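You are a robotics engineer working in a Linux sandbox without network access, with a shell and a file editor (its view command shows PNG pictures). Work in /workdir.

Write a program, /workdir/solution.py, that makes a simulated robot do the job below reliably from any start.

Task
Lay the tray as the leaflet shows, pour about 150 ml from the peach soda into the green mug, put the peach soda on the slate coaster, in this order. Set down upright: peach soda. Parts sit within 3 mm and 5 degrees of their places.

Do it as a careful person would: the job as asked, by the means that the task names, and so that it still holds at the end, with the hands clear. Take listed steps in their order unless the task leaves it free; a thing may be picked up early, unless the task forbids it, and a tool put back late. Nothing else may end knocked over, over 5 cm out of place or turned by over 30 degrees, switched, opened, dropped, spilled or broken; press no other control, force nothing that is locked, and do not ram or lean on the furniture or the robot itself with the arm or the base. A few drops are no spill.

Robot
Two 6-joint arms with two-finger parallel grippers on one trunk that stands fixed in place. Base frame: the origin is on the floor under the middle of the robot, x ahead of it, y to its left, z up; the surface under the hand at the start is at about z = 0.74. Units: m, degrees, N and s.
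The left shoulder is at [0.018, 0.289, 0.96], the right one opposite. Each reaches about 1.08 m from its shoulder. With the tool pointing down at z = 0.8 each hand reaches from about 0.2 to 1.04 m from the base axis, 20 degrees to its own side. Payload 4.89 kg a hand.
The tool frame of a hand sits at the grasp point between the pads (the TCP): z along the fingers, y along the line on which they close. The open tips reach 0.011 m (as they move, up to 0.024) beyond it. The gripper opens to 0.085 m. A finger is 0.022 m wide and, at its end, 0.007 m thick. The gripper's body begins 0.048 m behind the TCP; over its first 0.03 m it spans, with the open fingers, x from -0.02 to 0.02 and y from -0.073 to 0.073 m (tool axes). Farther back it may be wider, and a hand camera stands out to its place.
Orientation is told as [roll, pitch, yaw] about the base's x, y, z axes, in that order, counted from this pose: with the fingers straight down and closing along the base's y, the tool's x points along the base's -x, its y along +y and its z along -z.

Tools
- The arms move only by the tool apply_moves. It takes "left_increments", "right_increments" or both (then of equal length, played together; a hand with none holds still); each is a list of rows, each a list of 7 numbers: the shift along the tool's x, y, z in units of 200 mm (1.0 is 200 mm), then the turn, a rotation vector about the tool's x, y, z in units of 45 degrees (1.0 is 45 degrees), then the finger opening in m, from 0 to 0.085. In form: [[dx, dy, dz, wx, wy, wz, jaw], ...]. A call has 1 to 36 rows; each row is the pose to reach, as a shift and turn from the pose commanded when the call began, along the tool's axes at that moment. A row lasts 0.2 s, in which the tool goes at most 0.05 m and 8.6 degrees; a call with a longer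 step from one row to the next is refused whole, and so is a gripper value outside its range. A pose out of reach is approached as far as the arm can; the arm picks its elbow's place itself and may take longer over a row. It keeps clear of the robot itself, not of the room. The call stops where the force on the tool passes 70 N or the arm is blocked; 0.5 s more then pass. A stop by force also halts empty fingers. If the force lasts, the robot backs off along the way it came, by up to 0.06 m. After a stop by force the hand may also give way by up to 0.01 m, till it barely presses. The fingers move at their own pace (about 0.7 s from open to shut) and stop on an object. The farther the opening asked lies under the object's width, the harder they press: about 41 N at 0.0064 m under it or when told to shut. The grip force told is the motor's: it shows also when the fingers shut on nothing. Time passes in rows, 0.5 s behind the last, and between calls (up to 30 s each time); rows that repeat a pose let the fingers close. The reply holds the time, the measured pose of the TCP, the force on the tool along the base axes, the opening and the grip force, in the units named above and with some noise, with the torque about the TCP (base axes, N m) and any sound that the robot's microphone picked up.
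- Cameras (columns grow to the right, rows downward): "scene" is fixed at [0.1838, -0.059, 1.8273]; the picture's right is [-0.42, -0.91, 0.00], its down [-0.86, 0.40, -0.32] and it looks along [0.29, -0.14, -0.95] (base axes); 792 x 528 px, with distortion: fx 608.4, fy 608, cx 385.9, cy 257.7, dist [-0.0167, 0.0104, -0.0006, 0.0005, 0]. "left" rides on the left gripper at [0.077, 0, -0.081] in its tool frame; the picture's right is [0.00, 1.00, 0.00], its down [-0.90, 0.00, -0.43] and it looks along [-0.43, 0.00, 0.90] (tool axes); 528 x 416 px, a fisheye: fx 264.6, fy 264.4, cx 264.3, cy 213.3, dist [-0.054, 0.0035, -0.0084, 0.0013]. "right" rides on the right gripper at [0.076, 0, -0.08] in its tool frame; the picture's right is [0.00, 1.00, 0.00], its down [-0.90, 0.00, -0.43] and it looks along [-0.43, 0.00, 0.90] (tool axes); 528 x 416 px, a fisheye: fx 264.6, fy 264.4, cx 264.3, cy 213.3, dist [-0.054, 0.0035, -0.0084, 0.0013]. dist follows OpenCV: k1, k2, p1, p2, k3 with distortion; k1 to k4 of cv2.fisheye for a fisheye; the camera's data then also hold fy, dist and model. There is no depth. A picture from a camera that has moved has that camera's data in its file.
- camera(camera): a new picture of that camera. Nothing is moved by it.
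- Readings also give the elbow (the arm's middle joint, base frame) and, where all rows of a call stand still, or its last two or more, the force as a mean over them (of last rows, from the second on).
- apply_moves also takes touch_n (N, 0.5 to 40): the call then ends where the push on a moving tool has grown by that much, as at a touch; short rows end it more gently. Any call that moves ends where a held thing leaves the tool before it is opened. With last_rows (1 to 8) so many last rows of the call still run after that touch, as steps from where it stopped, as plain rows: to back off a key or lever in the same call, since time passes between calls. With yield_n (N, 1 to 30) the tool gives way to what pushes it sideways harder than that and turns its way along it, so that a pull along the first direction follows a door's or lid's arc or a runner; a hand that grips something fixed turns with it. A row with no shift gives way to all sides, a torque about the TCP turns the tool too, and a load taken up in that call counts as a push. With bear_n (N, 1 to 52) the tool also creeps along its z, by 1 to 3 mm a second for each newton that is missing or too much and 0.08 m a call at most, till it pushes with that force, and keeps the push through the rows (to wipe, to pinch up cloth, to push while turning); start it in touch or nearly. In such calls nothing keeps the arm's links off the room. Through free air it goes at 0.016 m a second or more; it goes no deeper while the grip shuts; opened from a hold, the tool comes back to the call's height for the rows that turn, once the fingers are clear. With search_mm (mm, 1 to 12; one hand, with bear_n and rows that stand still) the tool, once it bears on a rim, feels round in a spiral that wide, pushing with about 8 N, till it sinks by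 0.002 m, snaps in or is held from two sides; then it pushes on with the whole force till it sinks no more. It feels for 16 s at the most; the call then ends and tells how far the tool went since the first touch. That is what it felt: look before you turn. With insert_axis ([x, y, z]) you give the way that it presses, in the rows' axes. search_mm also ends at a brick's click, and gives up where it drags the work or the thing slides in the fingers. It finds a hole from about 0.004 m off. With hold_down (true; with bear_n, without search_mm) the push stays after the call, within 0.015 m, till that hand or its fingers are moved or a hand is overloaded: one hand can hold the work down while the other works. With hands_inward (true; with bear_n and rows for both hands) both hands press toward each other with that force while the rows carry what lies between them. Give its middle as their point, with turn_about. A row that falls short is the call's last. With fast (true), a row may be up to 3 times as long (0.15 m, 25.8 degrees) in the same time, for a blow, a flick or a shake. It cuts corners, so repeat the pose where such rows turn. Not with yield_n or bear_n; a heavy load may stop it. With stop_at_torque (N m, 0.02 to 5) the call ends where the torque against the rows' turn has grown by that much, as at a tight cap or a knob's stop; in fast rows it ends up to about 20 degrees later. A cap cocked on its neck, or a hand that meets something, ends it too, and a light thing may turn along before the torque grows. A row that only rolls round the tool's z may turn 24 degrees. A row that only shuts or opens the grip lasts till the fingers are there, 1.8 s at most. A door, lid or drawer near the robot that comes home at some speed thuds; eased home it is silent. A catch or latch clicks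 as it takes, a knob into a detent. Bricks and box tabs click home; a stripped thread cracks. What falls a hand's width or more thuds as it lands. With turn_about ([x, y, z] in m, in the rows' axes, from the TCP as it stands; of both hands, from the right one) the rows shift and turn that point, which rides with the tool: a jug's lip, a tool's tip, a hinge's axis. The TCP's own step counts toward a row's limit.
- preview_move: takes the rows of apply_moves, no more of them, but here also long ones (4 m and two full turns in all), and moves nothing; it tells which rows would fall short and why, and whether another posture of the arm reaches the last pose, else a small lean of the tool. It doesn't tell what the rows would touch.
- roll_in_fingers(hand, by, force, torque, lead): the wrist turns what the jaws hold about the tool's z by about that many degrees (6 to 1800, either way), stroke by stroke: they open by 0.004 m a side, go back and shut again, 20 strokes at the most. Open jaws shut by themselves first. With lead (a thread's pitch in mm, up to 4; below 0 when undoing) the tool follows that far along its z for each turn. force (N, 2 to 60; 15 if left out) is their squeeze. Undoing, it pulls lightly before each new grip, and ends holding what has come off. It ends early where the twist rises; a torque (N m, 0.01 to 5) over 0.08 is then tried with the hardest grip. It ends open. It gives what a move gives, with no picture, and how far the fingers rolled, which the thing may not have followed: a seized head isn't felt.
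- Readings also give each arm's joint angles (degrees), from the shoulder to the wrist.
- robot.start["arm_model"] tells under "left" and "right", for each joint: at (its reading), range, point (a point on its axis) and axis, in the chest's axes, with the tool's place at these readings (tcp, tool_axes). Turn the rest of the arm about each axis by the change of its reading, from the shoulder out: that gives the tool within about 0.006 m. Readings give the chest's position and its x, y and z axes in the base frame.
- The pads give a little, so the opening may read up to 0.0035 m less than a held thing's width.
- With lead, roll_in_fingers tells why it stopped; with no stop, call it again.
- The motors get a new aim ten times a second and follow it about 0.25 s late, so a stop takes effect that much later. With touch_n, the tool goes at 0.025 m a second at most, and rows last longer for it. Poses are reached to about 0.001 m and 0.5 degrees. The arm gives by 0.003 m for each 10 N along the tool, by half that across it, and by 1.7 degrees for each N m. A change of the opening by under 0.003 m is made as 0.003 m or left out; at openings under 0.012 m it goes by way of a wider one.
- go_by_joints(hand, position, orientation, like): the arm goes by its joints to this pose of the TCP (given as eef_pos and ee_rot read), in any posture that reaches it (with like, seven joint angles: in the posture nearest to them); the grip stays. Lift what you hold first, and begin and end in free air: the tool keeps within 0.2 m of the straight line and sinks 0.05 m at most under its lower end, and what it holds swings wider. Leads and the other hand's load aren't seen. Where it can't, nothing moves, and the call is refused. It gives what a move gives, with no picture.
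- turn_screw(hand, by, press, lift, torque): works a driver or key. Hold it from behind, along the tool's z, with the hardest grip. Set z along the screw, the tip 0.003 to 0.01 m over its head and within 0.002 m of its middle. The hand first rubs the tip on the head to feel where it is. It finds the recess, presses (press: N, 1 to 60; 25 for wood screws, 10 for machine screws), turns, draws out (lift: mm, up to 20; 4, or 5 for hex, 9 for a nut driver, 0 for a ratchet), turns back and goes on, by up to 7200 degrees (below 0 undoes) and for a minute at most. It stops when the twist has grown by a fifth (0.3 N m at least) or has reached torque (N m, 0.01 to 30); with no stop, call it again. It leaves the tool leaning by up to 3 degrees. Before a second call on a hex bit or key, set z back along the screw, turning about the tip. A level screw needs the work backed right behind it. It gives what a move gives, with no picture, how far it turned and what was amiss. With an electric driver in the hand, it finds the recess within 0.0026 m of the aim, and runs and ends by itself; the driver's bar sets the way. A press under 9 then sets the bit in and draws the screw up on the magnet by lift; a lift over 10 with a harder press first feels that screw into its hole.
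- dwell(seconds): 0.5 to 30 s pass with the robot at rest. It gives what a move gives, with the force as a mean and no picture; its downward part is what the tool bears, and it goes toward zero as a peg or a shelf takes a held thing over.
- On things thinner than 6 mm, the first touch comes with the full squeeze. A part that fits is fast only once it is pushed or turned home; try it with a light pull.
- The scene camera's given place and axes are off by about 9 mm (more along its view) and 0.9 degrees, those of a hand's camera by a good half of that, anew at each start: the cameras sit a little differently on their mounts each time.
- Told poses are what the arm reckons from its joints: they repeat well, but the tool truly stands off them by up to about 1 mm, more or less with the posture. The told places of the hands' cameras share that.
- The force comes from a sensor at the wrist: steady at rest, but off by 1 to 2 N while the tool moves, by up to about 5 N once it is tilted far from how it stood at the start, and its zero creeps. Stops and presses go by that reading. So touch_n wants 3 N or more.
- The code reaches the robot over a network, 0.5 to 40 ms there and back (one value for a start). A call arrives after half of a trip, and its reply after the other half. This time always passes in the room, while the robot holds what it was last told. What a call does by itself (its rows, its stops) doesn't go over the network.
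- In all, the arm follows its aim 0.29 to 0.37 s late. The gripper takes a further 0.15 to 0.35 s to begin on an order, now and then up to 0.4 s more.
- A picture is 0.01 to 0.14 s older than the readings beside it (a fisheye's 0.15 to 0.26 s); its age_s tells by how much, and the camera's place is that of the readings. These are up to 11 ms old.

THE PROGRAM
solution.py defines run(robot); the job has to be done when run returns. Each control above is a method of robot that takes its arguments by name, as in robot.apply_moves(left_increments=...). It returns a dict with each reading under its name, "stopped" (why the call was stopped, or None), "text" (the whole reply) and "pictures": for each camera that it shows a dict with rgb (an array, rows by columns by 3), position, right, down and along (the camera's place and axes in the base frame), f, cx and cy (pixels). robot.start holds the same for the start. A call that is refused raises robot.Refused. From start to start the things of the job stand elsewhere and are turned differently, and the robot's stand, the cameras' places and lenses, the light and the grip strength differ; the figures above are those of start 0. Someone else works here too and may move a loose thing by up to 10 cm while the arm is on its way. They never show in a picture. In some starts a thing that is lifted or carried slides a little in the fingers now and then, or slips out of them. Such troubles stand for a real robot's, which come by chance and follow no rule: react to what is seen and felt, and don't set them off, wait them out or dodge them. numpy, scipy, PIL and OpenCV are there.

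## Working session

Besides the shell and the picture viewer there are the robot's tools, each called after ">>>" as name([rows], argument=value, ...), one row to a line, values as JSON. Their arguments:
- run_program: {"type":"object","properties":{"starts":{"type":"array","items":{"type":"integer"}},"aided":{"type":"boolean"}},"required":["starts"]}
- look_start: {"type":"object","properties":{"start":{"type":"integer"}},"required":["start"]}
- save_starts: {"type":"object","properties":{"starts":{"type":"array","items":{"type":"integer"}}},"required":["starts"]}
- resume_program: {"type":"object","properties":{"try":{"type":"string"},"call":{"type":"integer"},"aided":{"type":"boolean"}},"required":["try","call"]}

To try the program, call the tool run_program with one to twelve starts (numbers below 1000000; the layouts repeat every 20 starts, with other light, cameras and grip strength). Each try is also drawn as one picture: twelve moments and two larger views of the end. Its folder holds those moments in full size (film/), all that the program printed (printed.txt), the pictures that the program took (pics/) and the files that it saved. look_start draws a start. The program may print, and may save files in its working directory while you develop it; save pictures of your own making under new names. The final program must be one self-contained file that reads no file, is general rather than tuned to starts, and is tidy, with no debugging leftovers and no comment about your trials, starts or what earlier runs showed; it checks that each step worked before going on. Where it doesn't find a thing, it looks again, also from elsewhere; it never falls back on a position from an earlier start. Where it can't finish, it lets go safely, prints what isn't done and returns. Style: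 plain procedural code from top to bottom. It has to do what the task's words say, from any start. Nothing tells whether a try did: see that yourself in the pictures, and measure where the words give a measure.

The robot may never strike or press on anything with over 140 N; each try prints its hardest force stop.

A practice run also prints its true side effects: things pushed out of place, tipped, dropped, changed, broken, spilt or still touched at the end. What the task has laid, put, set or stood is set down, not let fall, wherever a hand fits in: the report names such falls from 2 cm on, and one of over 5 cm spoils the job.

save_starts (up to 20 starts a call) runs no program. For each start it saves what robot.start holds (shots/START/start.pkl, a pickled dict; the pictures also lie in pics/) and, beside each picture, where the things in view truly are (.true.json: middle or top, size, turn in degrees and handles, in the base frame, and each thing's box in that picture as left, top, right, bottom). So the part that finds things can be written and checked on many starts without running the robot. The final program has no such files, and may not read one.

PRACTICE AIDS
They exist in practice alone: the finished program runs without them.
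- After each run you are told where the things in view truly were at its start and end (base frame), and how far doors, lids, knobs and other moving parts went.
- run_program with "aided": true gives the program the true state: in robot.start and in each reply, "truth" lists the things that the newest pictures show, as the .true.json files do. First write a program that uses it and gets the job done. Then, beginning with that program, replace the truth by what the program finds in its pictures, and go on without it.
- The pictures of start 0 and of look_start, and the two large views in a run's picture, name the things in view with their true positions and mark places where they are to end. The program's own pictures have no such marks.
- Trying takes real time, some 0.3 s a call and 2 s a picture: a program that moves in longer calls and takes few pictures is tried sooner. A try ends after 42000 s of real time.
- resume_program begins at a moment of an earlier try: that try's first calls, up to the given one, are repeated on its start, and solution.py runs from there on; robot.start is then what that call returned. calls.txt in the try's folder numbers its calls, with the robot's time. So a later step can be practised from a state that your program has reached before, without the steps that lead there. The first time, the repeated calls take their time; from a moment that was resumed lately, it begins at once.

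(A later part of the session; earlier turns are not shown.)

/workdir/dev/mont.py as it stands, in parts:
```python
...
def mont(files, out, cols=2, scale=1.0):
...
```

View /workdir/dev/m0.png

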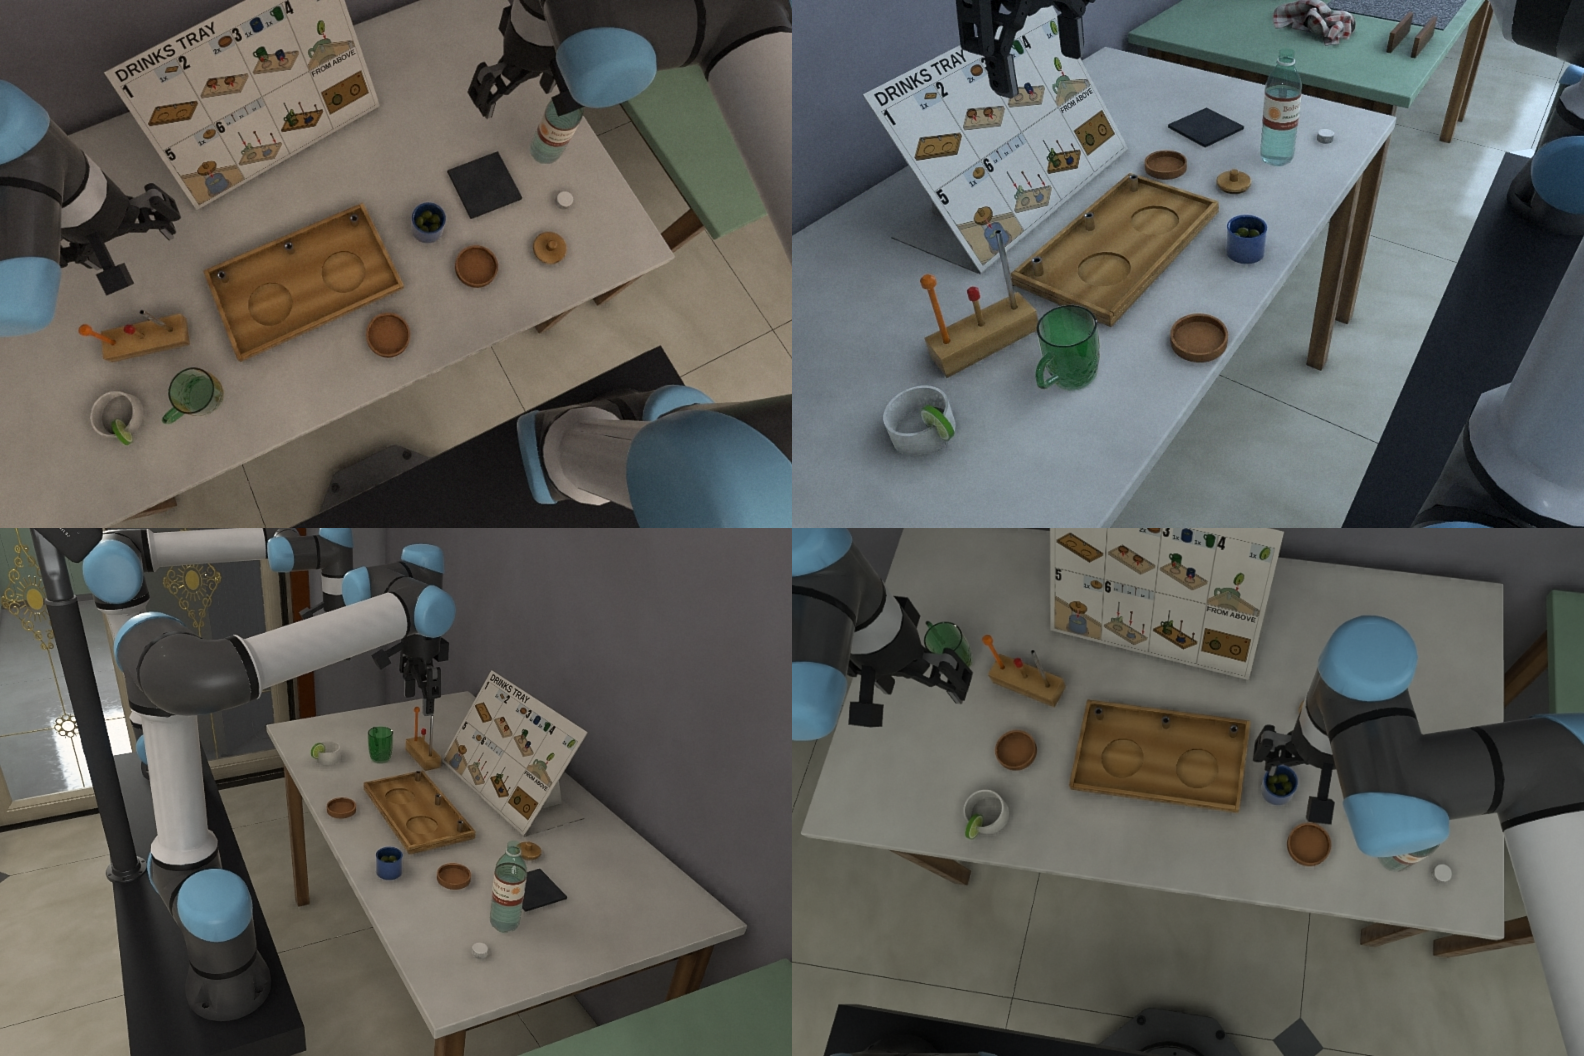

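View /workdir/dev/m1.png

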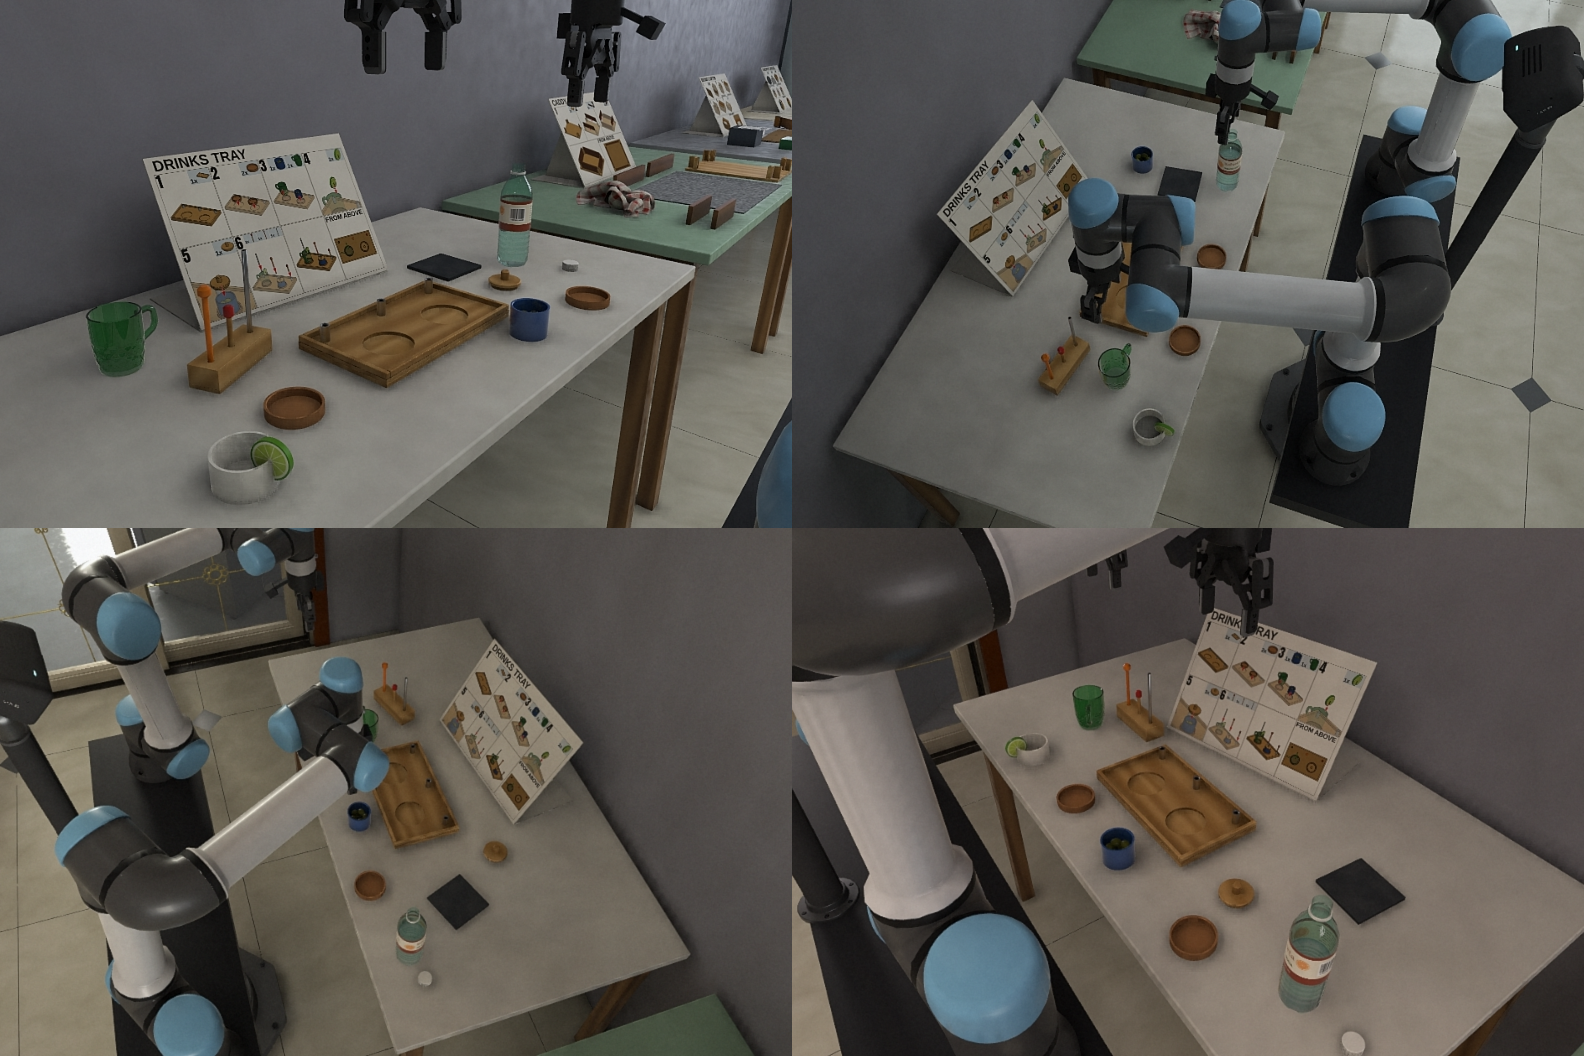

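View /workdir/dev/m2.png

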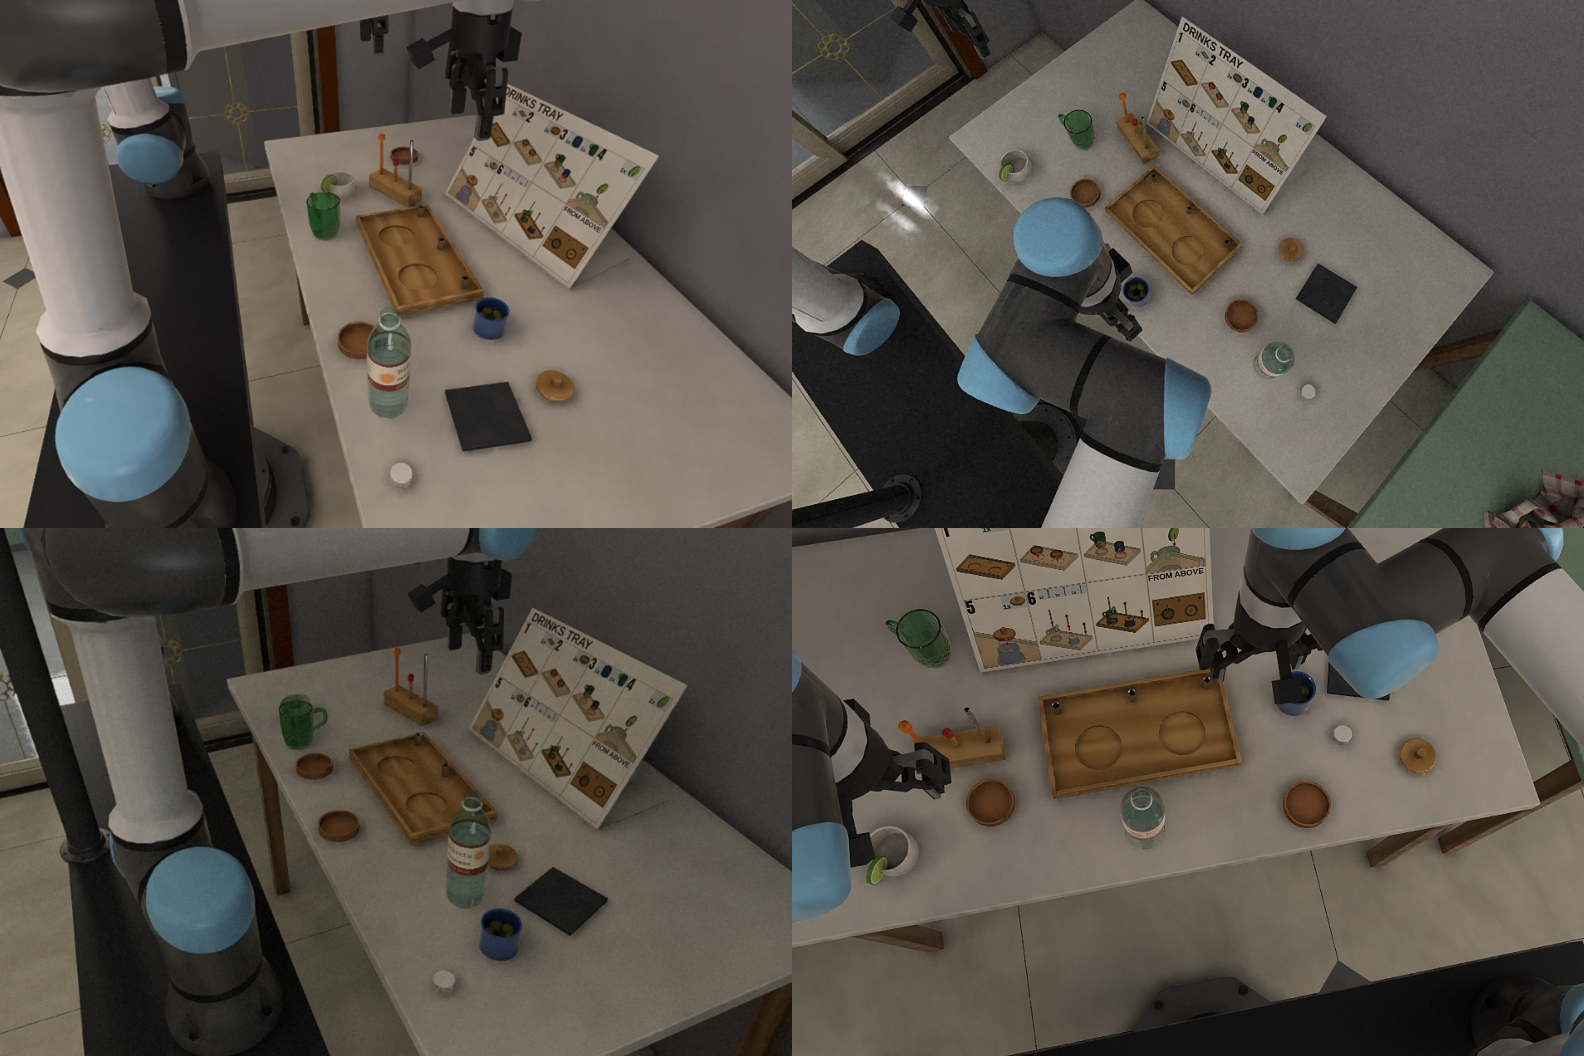

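View /workdir/dev/m3.png

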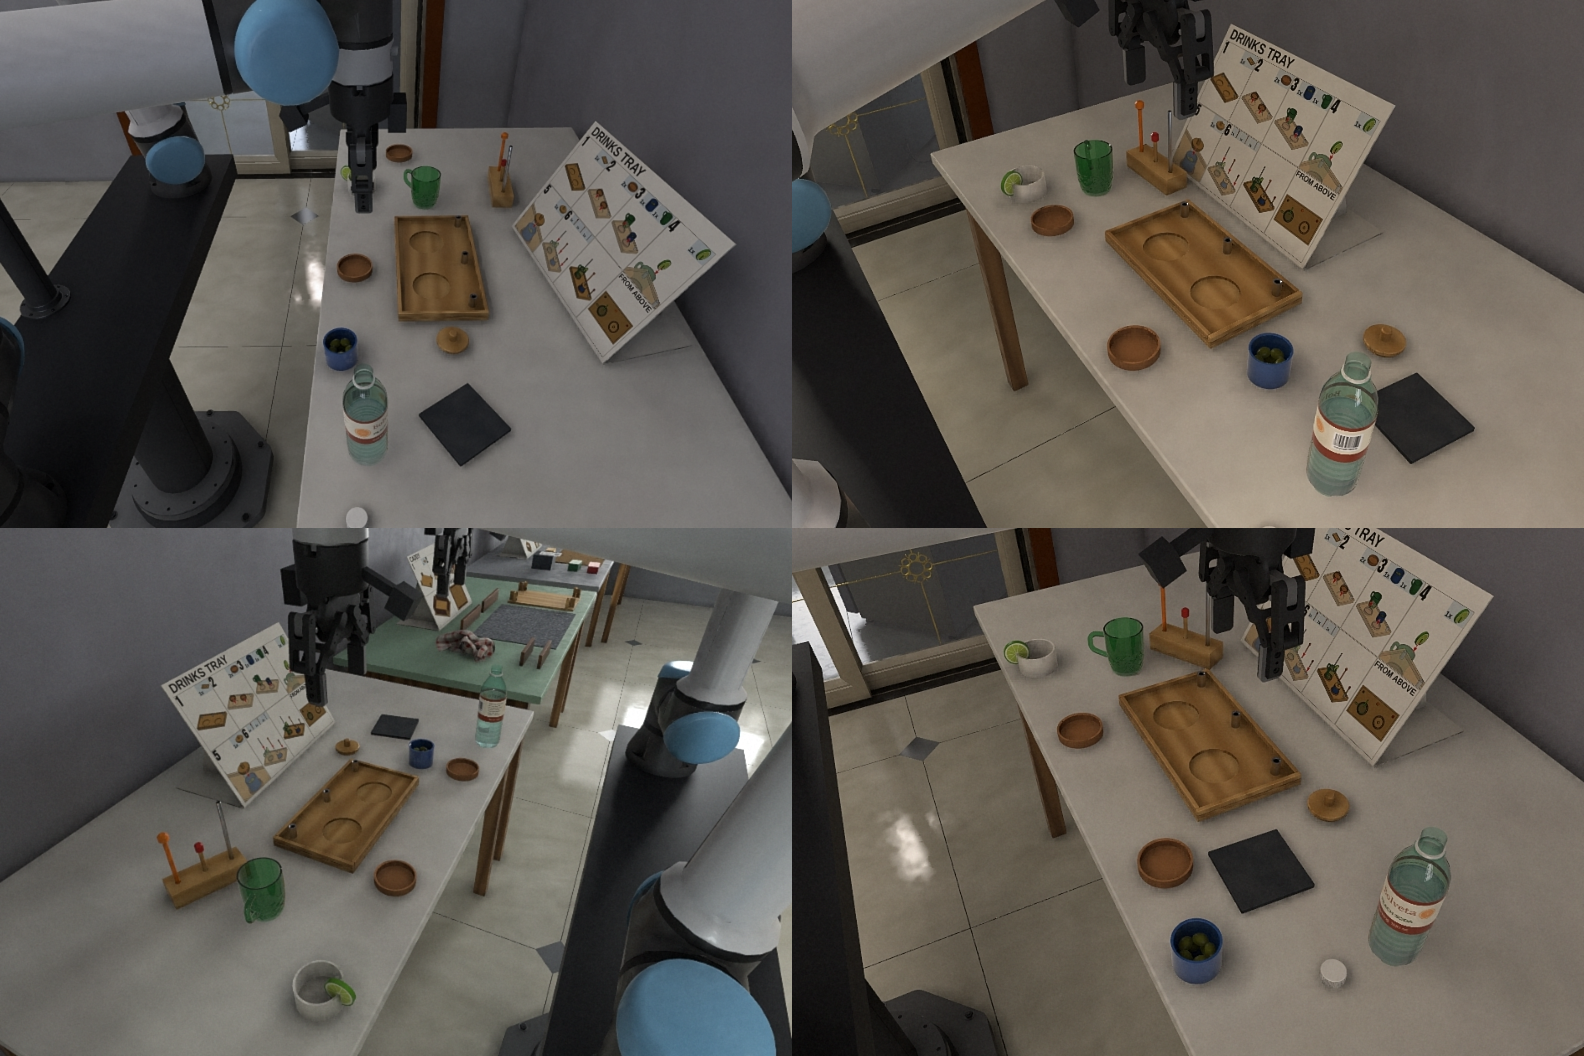

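View /workdir/dev/m4.png

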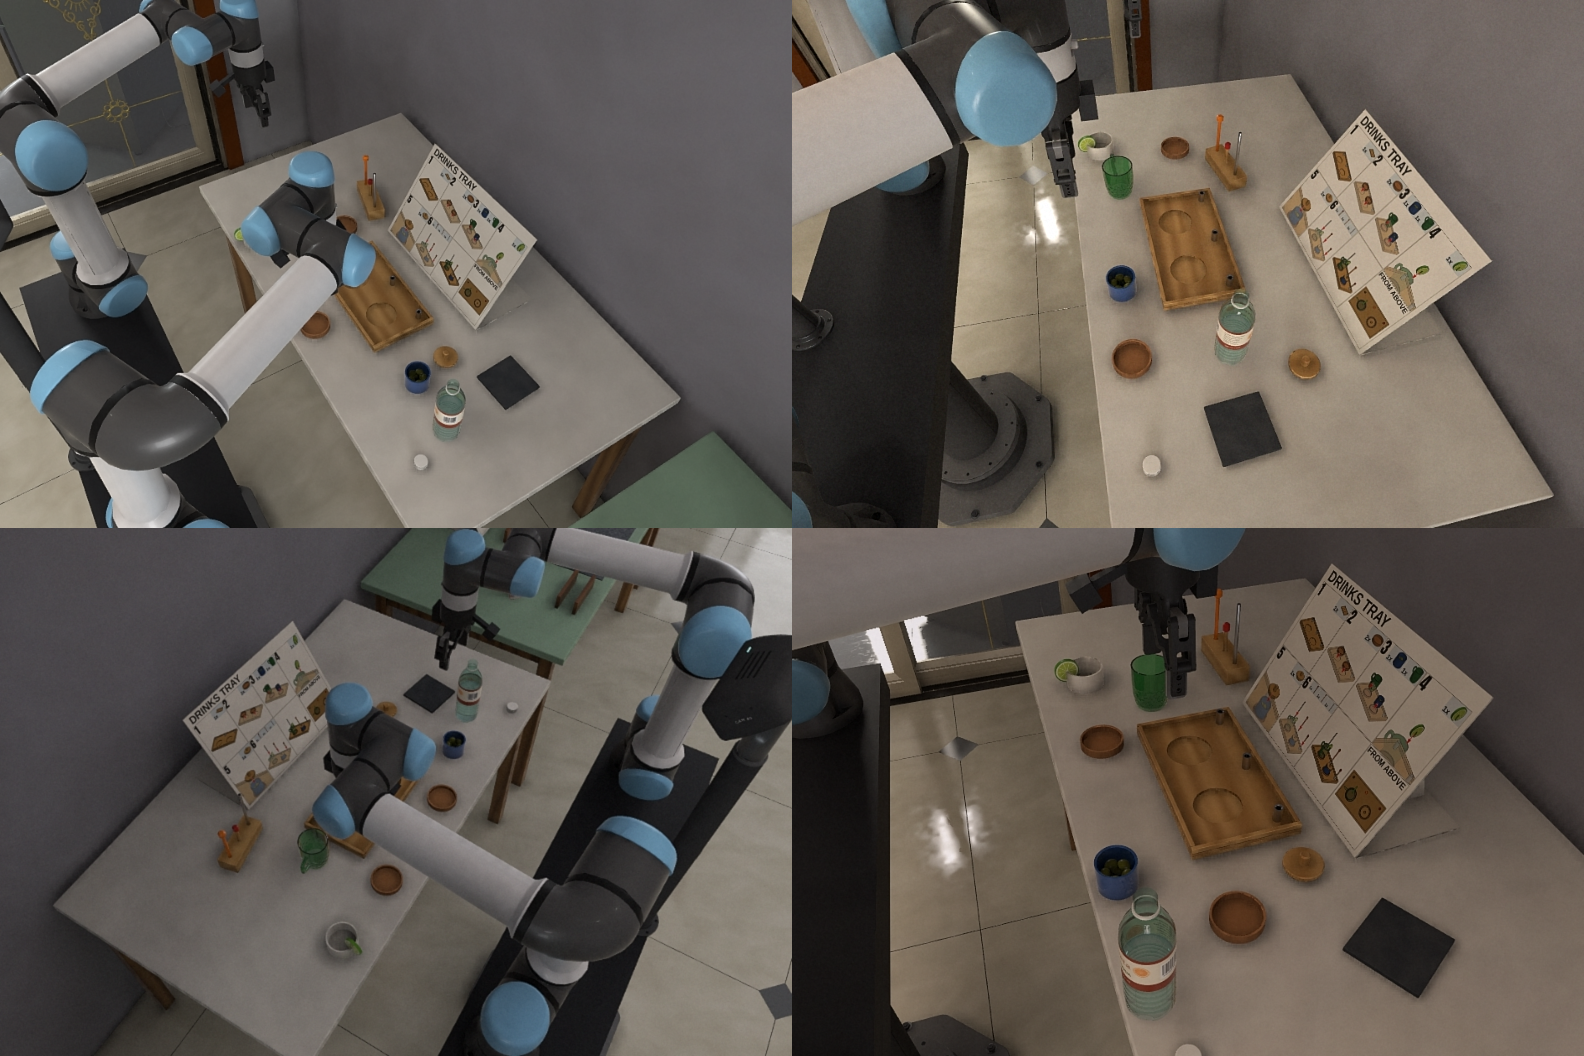

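```bash
cd /workdir && cat > dev/geo.py <<'E'
import numpy as np, cv2, json, pickle
def axes(c): 
    M=np.array([c['right'],c['down'],c['along']],float).T
    u,_,vt=np.linalg.svd(M); return u@vt
def project(c,P):
    P=np.asarray(P,float); q=(P-np.asarray(c['position']))@axes(c)
    d=c['dist']
    if c['model']=='fisheye':
        r=np.hypot(q[...,0],q[...,1])+1e-12; th=np.arctan2(r,q[...,2]); t2=th*th
        s=th*(1+t2*(d[0]+t2*(d[1]+t2*(d[2]+t2*d[3]))))/r
        x,y=q[...,0]*s,q[...,1]*s
    else:
        a,b=q[...,0]/q[...,2],q[...,1]/q[...,2]; r2=a*a+b*b
        k=1+r2*(d[0]+r2*(d[1]+r2*d[4]))
        x=a*k+2*d[2]*a*b+d[3]*(r2+2*a*a); y=b*k+d[2]*(r2+2*b*b)+2*d[3]*a*b
    return np.stack([c['f']*x+c['cx'],c['fy']*y+c['cy']],-1)
def rays(c,uv):
    uv=np.asarray(uv,float); sh=uv.shape[:-1]
    K=np.array([[c['f'],0,c['cx']],[0,c['fy'],c['cy']],[0,0,1]]); d=np.asarray(c['dist'],float)
    if c['model']=='fisheye':
        x=(uv[...,0]-c['cx'])/c['f']; y=(uv[...,1]-c['cy'])/c['fy']; r=np.hypot(x,y)+1e-12
        th=r.copy()
        for _ in range(12):
            t2=th*th; th=r/(1+t2*(d[0]+t2*(d[1]+t2*(d[2]+t2*d[3]))))
        v=np.stack([x/r*np.sin(th),y/r*np.sin(th),np.cos(th)],-1)
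    else:
        n=cv2.undistortPoints(uv.reshape(-1,1,2),K,d).reshape(sh+(2,))
        v=np.concatenate([n,np.ones(sh+(1,))],-1); v/=np.linalg.norm(v,axis=-1,keepdims=True)
    return v@axes(c).T
def onplane(c,uv,z):
    v=rays(c,uv); o=np.asarray(c['position']); return o+v*((z-o[2])/v[...,2])[...,None]
def tri(obs):
    A=np.zeros((3,3)); b=np.zeros(3)
    for c,uv in obs:
        v=rays(c,np.array([uv]))[0]; M=np.eye(3)-np.outer(v,v); A+=M; b+=M@np.asarray(c['position'])
    return np.linalg.solve(A,b)
def start(s): return pickle.load(open(f'/workdir/shots/{s}/start.pkl','rb'))
def truth(s):
    th={}
    for c in ('scene','left','right'):
        for t in json.load(open(f'/workdir/shots/{s}/pics/000_{c}.true.json'))['things']:
            if 'centre' in t: th[(t['name'],tuple(t['centre']))]=t
    return list(th.values())
E
cd dev && python3 - <<'E'
from geo import *
d=start(0); P=d['pictures']
print(onplane(P['scene'],np.array([[198,208],[379,105]]),0.745))
print(tri([(P['scene'],(105,72)),(P['left'],(251,395))]))
print(tri([(P['scene'],(198,208)),(P['left'],(243,247))]))
for s in range(20):
    print(s,end=' ')
    for t in truth(s):
        if t['name'] in('green mug','lime slice','olive pick','peach soda','drinks tray','olive pot'): print(t['name'][-5:],t['centre'][:2],int(t['yaw']),end=' | ')
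    print()
import json
print(json.load(open('../shots/1/pics/000_scene.true.json')))
E
```

```text
[[ 0.7657832   0.07142804  0.745     ]
 [ 0.82689374 -0.34322992  0.745     ]]
[0.91434684 0.09892346 1.0062776 ]
[0.78554697 0.07620041 0.71141712]
0 n mug [0.414, 0.201] 110 | slice [0.415, 0.323] 10 | e pot [0.54, -0.302] 19 |  pick [0.557, 0.245] -102 |  soda [0.587, -0.585] -112 |  tray [0.54, -0.05] -90 | 
1 n mug [0.544, 0.219] 95 | slice [0.612, 0.369] -2 | e pot [0.464, -0.138] 138 |  pick [0.683, 0.218] -110 |  soda [0.536, -0.417] -114 | 
2 n mug [0.658, 0.373] 87 | slice [0.478, 0.399] 19 | e pot [0.481, -0.151] 143 |  pick [0.775, 0.311] -89 |  soda [0.643, -0.406] -75 | 
3 n mug [0.849, 0.557] 51 | slice [0.495, 0.41] -14 | e pot [0.657, -0.127] 159 |  pick [0.806, 0.387] -105 |  soda [0.561, -0.349] -162 | 
4 n mug [0.935, 0.35] -82 | slice [0.554, 0.397] 19 | e pot [0.543, -0.126] 15 |  pick [0.809, 0.261] -70 |  soda [0.738, -0.404] 81 | 
5 n mug [0.578, 0.371] -101 | slice [0.428, 0.485] -2 | e pot [0.755, -0.272] 15 |  pick [0.708, 0.4] -101 |  soda [0.5, -0.282] -150 | 
6 n mug [0.644, 0.397] 79 | slice [0.523, 0.56] 10 | e pot [0.538, 0.101] -59 |  pick [0.76, 0.472] -71 |  soda [0.539, -0.298] 42 | 
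7 n mug [0.537, 0.301] -119 | slice [0.335, 0.265] 2 | e pot [0.369, -0.125] -107 |  pick [0.64, 0.24] -90 |  soda [0.446, -0.522] -134 | 
8 n mug [0.37, 0.212] 105 | slice [0.415, 0.339] 29 | e pot [0.609, -0.183] 120 |  pick [0.58, 0.314] -62 |  soda [0.377, -0.294] 45 |  tray [0.54, 0.05] -90 | 
9 n mug [0.75, 0.432] 105 | slice [0.534, 0.463] 17 | e pot [0.557, -0.014] -97 |  pick [0.857, 0.306] -101 |  soda [0.653, -0.349] -41 | 
10 n mug [0.387, 0.266] -2 | slice [0.374, 0.364] 36 | e pot [0.476, -0.429] 44 |  pick [0.657, 0.293] -73 |  soda [0.477, -0.317] -68 |  tray [0.54, 0.0] -90 | 
11 n mug [0.867, 0.396] 60 | slice [0.475, 0.493] -29 | e pot [0.654, -0.227] -43 |  pick [0.661, 0.35] -91 |  soda [0.467, 0.07] -53 |  tray [0.64, 0.05] -90 | 
12 n mug [0.667, 0.407] 138 | slice [0.484, 0.477] -24 | e pot [0.491, -0.096] 96 |  pick [0.882, 0.441] -94 |  soda [0.543, -0.282] 59 | 
13 n mug [0.625, 0.389] 76 | slice [0.468, 0.423] 21 | e pot [0.593, -0.192] -171 |  pick [0.742, 0.343] -87 |  soda [0.546, -0.37] -175 | 
14 n mug [0.642, 0.314] 107 | slice [0.438, 0.402] -1 | e pot [0.583, -0.251] -121 |  pick [0.777, 0.295] -117 |  soda [0.462, -0.409] -12 | 
15 n mug [0.693, 0.273] 151 | slice [0.52, 0.354] -9 | e pot [0.546, -0.368] 10 |  pick [0.831, 0.257] -59 |  soda [0.775, -0.458] -81 | 
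16 n mug [0.71, 0.545] -135 | slice [0.468, 0.455] -10 | e pot [0.647, -0.187] 144 |  pick [0.862, 0.413] -105 |  soda [0.635, -0.333] -170 | 
17 n mug [0.555, 0.332] 98 | slice [0.491, 0.473] 15 | e pot [0.522, 0.011] -83 |  pick [0.841, 0.332] -78 |  soda [0.711, -0.184] 114 | 
18 n mug [0.651, 0.237] 100 | slice [0.44, 0.38] -10 | e pot [0.52, -0.261] 139 |  pick [0.835, 0.287] -79 |  soda [0.547, -0.392] 88 | 
19 n mug [0.67, 0.345] -3 | slice [0.509, 0.447] 4 | e pot [0.483, -0.068] -74 |  pick [0.836, 0.429] -88 |  soda [0.477, -0.263] -98 |  tray [0.69, 0.1] -90 | 
{'time_s': 0.0, 'things': [{'name': 'cork saucer', 'centre': [0.432, 0.07, 0.748], 'size': [0.078, 0.078, 0.016], 'yaw': -115.0, 'tilt': 0, 'foot_top_z': [0.74, 0.756], 'box': [378, 313, 436, 362]}, {'name': 'cork saucer', 'centre': [0.701, -0.287, 0.748], 'size': [0.078, 0.078, 0.016], 'yaw': -147.0, 'tilt': 0, 'foot_top_z': [0.74, 0.756], 'box': [353, 150, 395, 180]}, {'name': 'green mug', 'centre': [0.544, 0.219, 0.784], 'size': [0.109, 0.074, 0.088], 'yaw': 95.0, 'tilt': 0, 'foot_top_z': [0.74, 0.828], 'box': [243, 305, 308, 391]}, {'name': 'lime slice', 'centre': [0.612, 0.369, 0.78], 'size': [0.048, 0.007, 0.048], 'yaw': -2.0, 'tilt': 0, 'foot_top_z': [0.756, 0.804], 'box': [127, 405, 163, 441]}, {'name': 'olive pot', 'centre': [0.464, -0.138, 0.765], 'size': [0.062, 0.062, 0.05], 'yaw': 138.0, 'tilt': 0, 'foot_top_z': [0.74, 0.79], 'box': [433, 214, 475, 264]}, {'name': 'olive pot lid', 'centre': [0.565, -0.297, 0.756], 'size': [0.062, 0.062, 0.032], 'yaw': -97.0, 'tilt': 0, 'foot_top_z': [0.74, 0.772], 'box': [424, 169, 459, 195]}, {'name': 'steel straw', 'centre': [0.667, 0.171, 0.826], 'size': [0.008, 0.008, 0.16], 'yaw': -110.0, 'tilt': 0, 'foot_top_z': [0.746, 0.906], 'box': [203, 230, 226,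 310]}, {'name': 'stirrer', 'centre': [0.7, 0.265, 0.816], 'size': [0.018, 0.018, 0.141], 'yaw': -110.0, 'tilt': 0, 'foot_top_z': [0.746, 0.887], 'box': [128, 274, 158, 344]}, {'name': 'olive pick', 'centre': [0.683, 0.218, 0.792], 'size': [0.015, 0.015, 0.093], 'yaw': -110.0, 'tilt': 0, 'foot_top_z': [0.746, 0.839], 'box': [175, 287, 192, 327]}, {'name': 'peach soda', 'centre': [0.536, -0.417, 0.847], 'size': [0.064, 0.064, 0.214], 'yaw': -114.0, 'tilt': 0, 'foot_top_z': [0.74, 0.954], 'box': [468, 49, 510, 166]}, {'name': 'slate coaster', 'top': [0.71, -0.457, 0.748], 'size': [0.106, 0.106], 'yaw': -108.0}]}
```

```bash
cd /workdir && cat > dev/xlib.py <<'E'
import numpy as np, cv2, pickle, time
from scipy.spatial.transform import Rotation as Rot
R0=np.diag([-1.,1.,-1.])
S={}
def rot_of(rpy): return Rot.from_euler('xyz',rpy,degrees=True).as_matrix()@R0
def init(robot):
    S['robot']=robot; S['r']=robot.start; S['n']=0
    for h in('left','right'): S[h]=meas(h); S[h+'jaw']=min(0.085,robot.start[h+'_opening'])
def meas(h): return np.array(S['r'][h+'_eef_pos']),rot_of(S['r'][h+'_ee_rot'])
def move(h,p=None,R=None,jaw=None,step=0.04,turn=7.5,hold=0,**kw):
    p0,Ra=S[h]
    p=p0 if p is None else np.array(p,float); R=Ra if R is None else R
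    if jaw is not None: S[h+'jaw']=jaw
    w=Rot.from_matrix(Ra.T@R).as_rotvec()
    n=max(1,int(np.ceil(max(np.linalg.norm(p-p0)/step,np.degrees(np.linalg.norm(w))/turn))))
    poses=[(p0+(p-p0)*k/n,Ra@Rot.from_rotvec(w*k/n).as_matrix()) for k in range(1,n+1)]+[(p,R)]*hold
    while poses:
        part,poses=poses[:36],poses[36:]
        a,A=S[h]
        rows=[list(map(float,[*(A.T@(q-a)/0.2),*(Rot.from_matrix(A.T@Q).as_rotvec(degrees=True)/45),S[h+'jaw']])) for q,Q in part]
        S['r']=S['robot'].apply_moves(**{h+'_increments':rows},**kw)
        S[h]=part[-1]
        if S['r']['stopped']:
            print('STOP',S['r']['stopped']); S[h]=meas(h); break
    return S['r']
def show(h,tag=''):
    r=S['r']; print(tag,'t',r['t'],'cmd',np.round(S[h][0],4),r[h+'_eef_pos'],r[h+'_ee_rot'],'F',r[h+'_ft_force'],'M',r[h+'_moment'],'o',r[h+'_opening'],r[h+'_grip_force'],r[h+'_joint angles'])
def snap(c,name):
    r=S['robot'].camera(camera=c); p=dict(r['pictures'][c]); 
    p['reading']={k:v for k,v in r.items() if k!='pictures'}
    pickle.dump(p,open(name+'.pkl','wb')); return p
E
cat > dev/x1.py <<'E'
def run(robot):
    init(robot)
    print(robot.start.keys())
    BL=np.array([0.766,0.071,0.745]); BR=np.array([0.827,-0.343,0.745]); TL=np.array([0.914,0.099,1.006])
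    u=(BR-BL); v=TL-BL; n=np.cross(u,v); n/=np.linalg.norm(n); print(n)
    R=rot_of([0,-34.5,8.4]); cam=np.array([0.076,0,-0.08])
    r=move('right',[0.6,-0.2,1.15],R); print(r.keys(), r['text'], r['pictures'].keys()); show('right')
    k=0
    for b,aa in((0.66,(0.86,0.62,0.38,0.14)),(0.25,(0.14,0.38,0.62,0.86))):
        for a in aa:
            c=BL+a*u+b*v+n*0.16
            move('right',c-R@cam,R); show('right'); snap('right',f'leaf{k}'); k+=1
    move('right',[0.6,-0.2,1.15],R)
    print(S['r'].get('truth'))
E
cat dev/xlib.py dev/x1.py > solution.py
```

```text
(no output)
```

>>> run_program(starts=[0], aided=true)

```text
start 0: the program ran to its end; ended at 16 s after 18 calls; force stops 0; side effects: none; picture: runs/002_start0/film.png
truly, at the start (base frame, m): cork saucer middle [0.383, -0.147, 0.748], turned 12.0 degrees; cork saucer middle [0.43, -0.349, 0.748], turned -68.0 degrees; green mug middle [0.414, 0.201, 0.784], turned 110.0 degrees; lime slice middle [0.415, 0.323, 0.78], turned 10.0 degrees; olive pot middle [0.54, -0.302, 0.765], turned 19.0 degrees; olive pot lid middle [0.404, -0.49, 0.756], turned 7.0 degrees; steel straw middle [0.547, 0.196, 0.826], turned -102.0 degrees; stirrer middle [0.567, 0.294, 0.816], turned -102.0 degrees; olive pick middle [0.557, 0.245, 0.792], turned -102.0 degrees; peach soda middle [0.587, -0.585, 0.847], turned -112.0 degrees; slate coaster top [0.573, -0.442, 0.748], turned 87.0 degrees; slate coaster middle [0.573, -0.442, 0.744], turned 87.0 degrees; straw block middle [0.557, 0.245, 0.758], turned -102.0 degrees; bottle cap middle [0.478, -0.564, 0.748], turned 154.0 degrees; drinks tray middle [0.54, -0.05, 0.76], turned -90.0 degrees; garnish dish middle [0.45, 0.329, 0.76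], turned -80.0 degrees
truly, at the end (base frame, m): cork saucer middle [0.383, -0.147, 0.748], turned 12.0 degrees; cork saucer middle [0.43, -0.349, 0.748], turned -68.0 degrees; green mug middle [0.414, 0.201, 0.784], turned 110.0 degrees; lime slice middle [0.415, 0.323, 0.78], turned 10.0 degrees; olive pot middle [0.54, -0.302, 0.765], turned 19.0 degrees; olive pot lid middle [0.404, -0.49, 0.756], turned 7.0 degrees; steel straw middle [0.547, 0.196, 0.826], turned -102.0 degrees; stirrer middle [0.567, 0.294, 0.816], turned -102.0 degrees; olive pick middle [0.557, 0.245, 0.792], turned -102.0 degrees; peach soda middle [0.587, -0.585, 0.847], turned -112.0 degrees; slate coaster top [0.573, -0.442, 0.748], turned 87.0 degrees; straw block middle [0.557, 0.245, 0.758], turned -102.0 degrees; drinks tray middle [0.54, -0.05, 0.76], turned -90.0 degrees; garnish dish middle [0.45, 0.329, 0.76], turned -80.0 degrees; leaflet middle [0.884, -0.11, 0.873], turned -82.0 degrees
.18, -0.11] o 0.0853 0.1 [16.4, 42.9, 0.0, 88.8, 166.1, 94.5, 6.7]
 t 12.3 cmd [ 0.8105 -0.1831  0.8673] [0.81, -0.1831, 0.8676] [0.1, -34.6, 8.2] F [-1.2, 1.5, 3.0] M [-0.24, 0.11, -0.18] o 0.0853 0.0 [7.6, 40.3, 0.0, 94.1, 169.0, 89.5, -0.5]
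 t 13.6 cmd [ 0.8251 -0.2825  0.8673] [0.8246, -0.2824, 0.8677] [0.1, -34.6, 8.2] F [-0.6, 1.3, 2.8] M [-0.2, 0.15, -0.17] o 0.0853 0.1 [-1.5, 39.0, 0.0, 96.4, 169.6, 84.4, -8.0]
[{'name': 'cork saucer', 'centre': [0.383, -0.147, 0.748], 'size': [0.078, 0.078, 0.016], 'yaw': 12.0, 'tilt': 0, 'foot_top_z': [0.74, 0.756]}, {'name': 'cork saucer', 'centre': [0.43, -0.349, 0.748], 'size': [0.078, 0.078, 0.016], 'yaw': -68.0, 'tilt': 0, 'foot_top_z': [0.74, 0.756]}, {'name': 'green mug', 'centre': [0.414, 0.201, 0.784], 'size': [0.109, 0.074, 0.088], 'yaw': 110.0, 'tilt': 0, 'foot_top_z': [0.74, 0.828]}, {'name': 'lime slice', 'centre': [0.415, 0.323, 0.78], 'size': [0.048, 0.007, 0.048], 'yaw': 10.0, 'tilt': 0, 'foot_top_z': [0.756, 0.804]}, {'name': 'olive pot', 'centre': [0.54, -0.302, 0.765], 'size': [0.062, 0.062, 0.05], 'yaw': 19.0, 'tilt': 0, 'foot_top_z': [0.74, 0.79]}, {'name': 'olive pot lid', 'centre': [0.404, -0.49, 0.756], 'size': [0.062, 0.062, 0.032], 'yaw': 7.0, 'tilt': 0, 'foot_top_z': [0.74, 0.772]}, {'name': 'steel straw', 'centre': [0.547, 0.196, 0.826], 'size': [0.008, 0.008, 0.16], 'yaw': -102.0, 'tilt': 0, 'foot_top_z': [0.746, 0.906]}, {'name': 'stirrer', 'centre': [0.567, 0.294, 0.816], 'size': [0.018, 0.018, 0.141], 'yaw': -102.0, 'tilt': 0, 'foot_top_z': [0.746, 0.887]}, {'name': 'olive pick', 'centre': [0.557, 0.245, 0.792], 'size': [0.015, 0.015, 0.093], 'yaw': -102.0, 'tilt': 0, 'foot_top_z': [0.746, 0.839]}, {'name': 'peach soda', 'centre': [0.587, -0.585, 0.847], 'size': [0.064, 0.064, 0.214], 'yaw': -112.0, 'tilt': 0, 'foot_top_z': [0.74, 0.954]}, {'name': 'slate coaster', 'top': [0.573, -0.442, 0.748], 'size': [0.106, 0.106], 'yaw': 87.0}, {'name': 'straw block', 'centre': [0.557, 0.245, 0.758], 'size': [0.14, 0.05, 0.036], 'yaw': -102.0, 'tilt':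 0, 'foot_top_z': [0.74, 0.776]}, {'name': 'drinks tray', 'centre': [0.54, -0.05, 0.76], 'size': [0.32, 0.18, 0.041], 'yaw': -90.0, 'tilt': 0, 'foot_top_z': [0.74, 0.781]}, {'name': 'garnish dish', 'centre': [0.45, 0.329, 0.76], 'size': [0.074, 0.074, 0.04], 'yaw': -80.0, 'tilt': 0, 'foot_top_z': [0.74, 0.78]}, {'name': 'leaflet', 'centre': [0.884, -0.11, 0.873], 'size': [0.42, 0.193, 0.265], 'yaw': -82.0, 'tilt': 0, 'foot_top_z': [0.74, 1.005]}]
```

```bash
cd /workdir; ls runs/002_start0 runs/002_start0/pics; head -c 3500 runs/002_start0/printed.txt; head -5 runs/002_start0/calls.txt; python3 - <<'E'
import pickle,sys,numpy as np,cv2
sys.path.insert(0,'dev')
from geo import *; from mont import mont
BL=np.array([0.766,0.071,0.745]); BR=np.array([0.827,-0.343,0.745]); TL=np.array([0.914,0.099,1.006])
u=(BR-BL); v=TL-BL
ims=[];k=0
for b,aa in((0.66,(0.86,0.62,0.38,0.14)),(0.25,(0.14,0.38,0.62,0.86))):
    for a in aa:
        c=pickle.load(open(f'runs/002_start0/leaf{k}.pkl','rb'));k+=1
        A,B=np.meshgrid(np.linspace(a-0.2,a+0.14,600),np.linspace(b+0.27,b-0.27,660))
        uv=project(c,BL+A[...,None]*u+B[...,None]*v).astype(np.float32)
        ims.append(cv2.convertScaleAbs(cv2.remap(c['rgb'][...,::-1],uv[...,0],uv[...,1],cv2.INTER_CUBIC),alpha=1.5))
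mont([ims[3],ims[2],ims[1],ims[0]],'dev/a.png',2); mont(ims[4:],'dev/b.png',2)
E
```

```text
runs/002_start0:
calls.txt
film
film.png
leaf0.pkl
leaf1.pkl
leaf2.pkl
leaf3.pkl
leaf4.pkl
leaf5.pkl
leaf6.pkl
leaf7.pkl
pics
printed.txt
solution.py

runs/002_start0/pics:
000_left.json
000_left.png
000_right.json
000_right.png
000_scene.json
000_scene.png
003_right.json
003_right.png
006_right.json
006_right.png
008_right.json
008_right.png
010_right.json
010_right.png
012_right.json
012_right.png
015_right.json
015_right.png
017_right.json
017_right.png
019_right.json
019_right.png
dict_keys(['stopped', 'text', 't', 'left_eef_pos', 'left_ee_rot', 'left_ft_force', 'left_moment', 'left_opening', 'left_grip_force', 'left_joint angles', 'left_elbow', 'right_eef_pos', 'right_ee_rot', 'right_ft_force', 'right_moment', 'right_opening', 'right_grip_force', 'right_joint angles', 'right_elbow', 'chest position', 'chest axes', 'truth', 'pictures', 'arm_model'])
[-0.85704186 -0.12627912  0.49953261]
dict_keys(['stopped', 'text', 't', 'left_eef_pos', 'left_ee_rot', 'left_ft_force', 'left_moment', 'left_opening', 'left_grip_force', 'left_joint angles', 'left_elbow', 'right_eef_pos', 'right_ee_rot', 'right_ft_force', 'right_moment', 'right_opening', 'right_grip_force', 'right_joint angles', 'right_elbow', "right joints allow a turn about the tool's z of", 'chest position', 'chest axes', 'truth', 'pictures']) t: 2.0
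left_eef_pos: [0.547, 0.1228, 1.1243]
left_ee_rot: [0.0, 0.1, 0.1]
left_ft_force: [0.2, 0.3, 0.1]
left_moment: [-0.04, 0.02, 0.01]
left_opening: 0.0853
left_grip_force: 0.1
left_joint angles: [17.8, 8.5, 0.0, 83.5, 92.0, 90.0, 17.9]
left_elbow: [0.118, 0.3938, 1.3799]
right_eef_pos: [0.5996, -0.1997, 1.1503]
right_ee_rot: [-0.1, -34.5, 8.2]
right_ft_force: [0.2, 1.0, 3.0]
right_moment: [-0.18, 0.26, -0.12]
right_opening: 0.0853
right_grip_force: 0.0
right_joint angles: [9.2, -4.5, 0.0, 107.9, 137.9, 90.6, 0.8]
right_elbow: [0.0259, -0.4179, 1.3839]
right joints allow a turn about the tool's z of: [170.0, -170.0]
chest position: [-0.0001, -0.0001, 0.9598]
chest axes: [[1.0, 0.0, 0.0], [0.0, 1.0, 0.0], [0.0, 0.0, 1.0]] dict_keys([])
 t 2.0 cmd [ 0.6  -0.2   1.15] [0.5996, -0.1997, 1.1503] [-0.1, -34.5, 8.2] F [0.2, 1.0, 3.0] M [-0.18, 0.26, -0.12] o 0.0853 0.0 [9.2, -4.5, 0.0, 107.9, 137.9, 90.6, 0.8]
 t 4.5 cmd [ 0.8858 -0.271   0.9743] [0.886, -0.2716, 0.9741] [0.0, -34.4, 8.2] F [-1.3, 1.5, 3.4] M [-0.26, 0.11, -0.17] o 0.0853 0.0 [-0.4, 37.5, 0.0, 79.8, 151.4, 85.1, -7.1]
 t 5.7 cmd [ 0.8712 -0.1716  0.9743] [0.8703, -0.1717, 0.9744] [-0.1, -34.6, 8.2] F [0.0, 0.9, 4.0] M [-0.2, 0.32, -0.1] o 0.0853 0.1 [7.9, 38.8, 0.0, 77.7, 151.0, 89.9, -0.2]
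 t 7.1 cmd [ 0.8565 -0.0723  0.9743] [0.8565, -0.072, 0.9745] [-0.1, -34.5, 8.2] F [-0.9, 0.3, 2.7] M [-0.11, 0.1, -0.07] o 0.0853 0.1 [16.0, 42.0, 0.0, 71.8, 148.1, 94.4, 6.4]
 t 8.4 cmd [0.8419 0.0271 0.9743] [0.8412, 0.0271, 0.9739] [-0.1, -34.5, 8.2] F [-0.8, 1.0, 2.8] M [-0.19, 0.11, -0.11] o 0.0853 0.0 [23.6, 46.9, 0.0, 62.8, 143.3, 98.7, 12.8]
 t 9.8 cmd [0.7812 0.0156 0.8673] [0.7806, 0.0156, 0.8673] [0.0, -34.7, 8.2] F [-1.2, 1.7, 2.9] M [-0.26, 0.13, -0.19] o 0.0853 0.1 [24.7, 47.0, 0.0, 80.6, 161.1, 99.3, 13.7]
 t 11.1 cmd [ 0.7958 -0.0838  0.8673] [0.7959, -0.0843, 0.8675] [0.1, -34.6, 8.2] F [-0.6, 0.8, 3.0] M [-0.16, 0.18, -0.11] o 0.0853 0.1 [16.4, 42.9, 0.0, 88.8, 166.1, 94.5, 6.7]
 t 12.3 cmd [ 0.8105 -0.1831  0.8673] [0.81, -0.1831, 0.8676] [0.1, -34.6, 8.2] F [-1.2, 1.5, 3.0] M [-0.24, 0.11, -0.18] o 0.0853 0.0 [7.6, 40.3, 0.0, 94.1, 169.0, 89.5, -0.5]
 t 13.6 cmd [ 0.8251 -0.2825  0.8673] [0.8246, -0.2824, 0.8677] [0.1, -34.6, 8.2] F [-0.6, 1.3, 2.8] M [-0.2, 0.15, -0.17] o 0.0853 0.1 [-1.5, 39.0, 0.0, 96.4, 169.6, 84.4, -8.0]
[{'name': 'cork saucer', 'centre': [0.383, -0.147, 0.748], 'size': [0.078, 0.078, 0.016], 'yaw': 12.0, 'tilt': 0, 'foot_top_z': [0.74, 0.756]}, {'name': 'cork saucer', 'centre': [0.43, -0.349, 0.748], 'size': [0.078, 0.078, 0.016], 'yaw': -68.0, 'tilt': 0, 'foot_top_z': [0.74, 0.756]}, {'name': 'green mug', 'centre': [0.414, 0.201, 01 2.0 s apply_moves
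2 4.5 s apply_moves
3 4.5 s camera
4 5.7 s apply_moves
5 5.7 s camera
```

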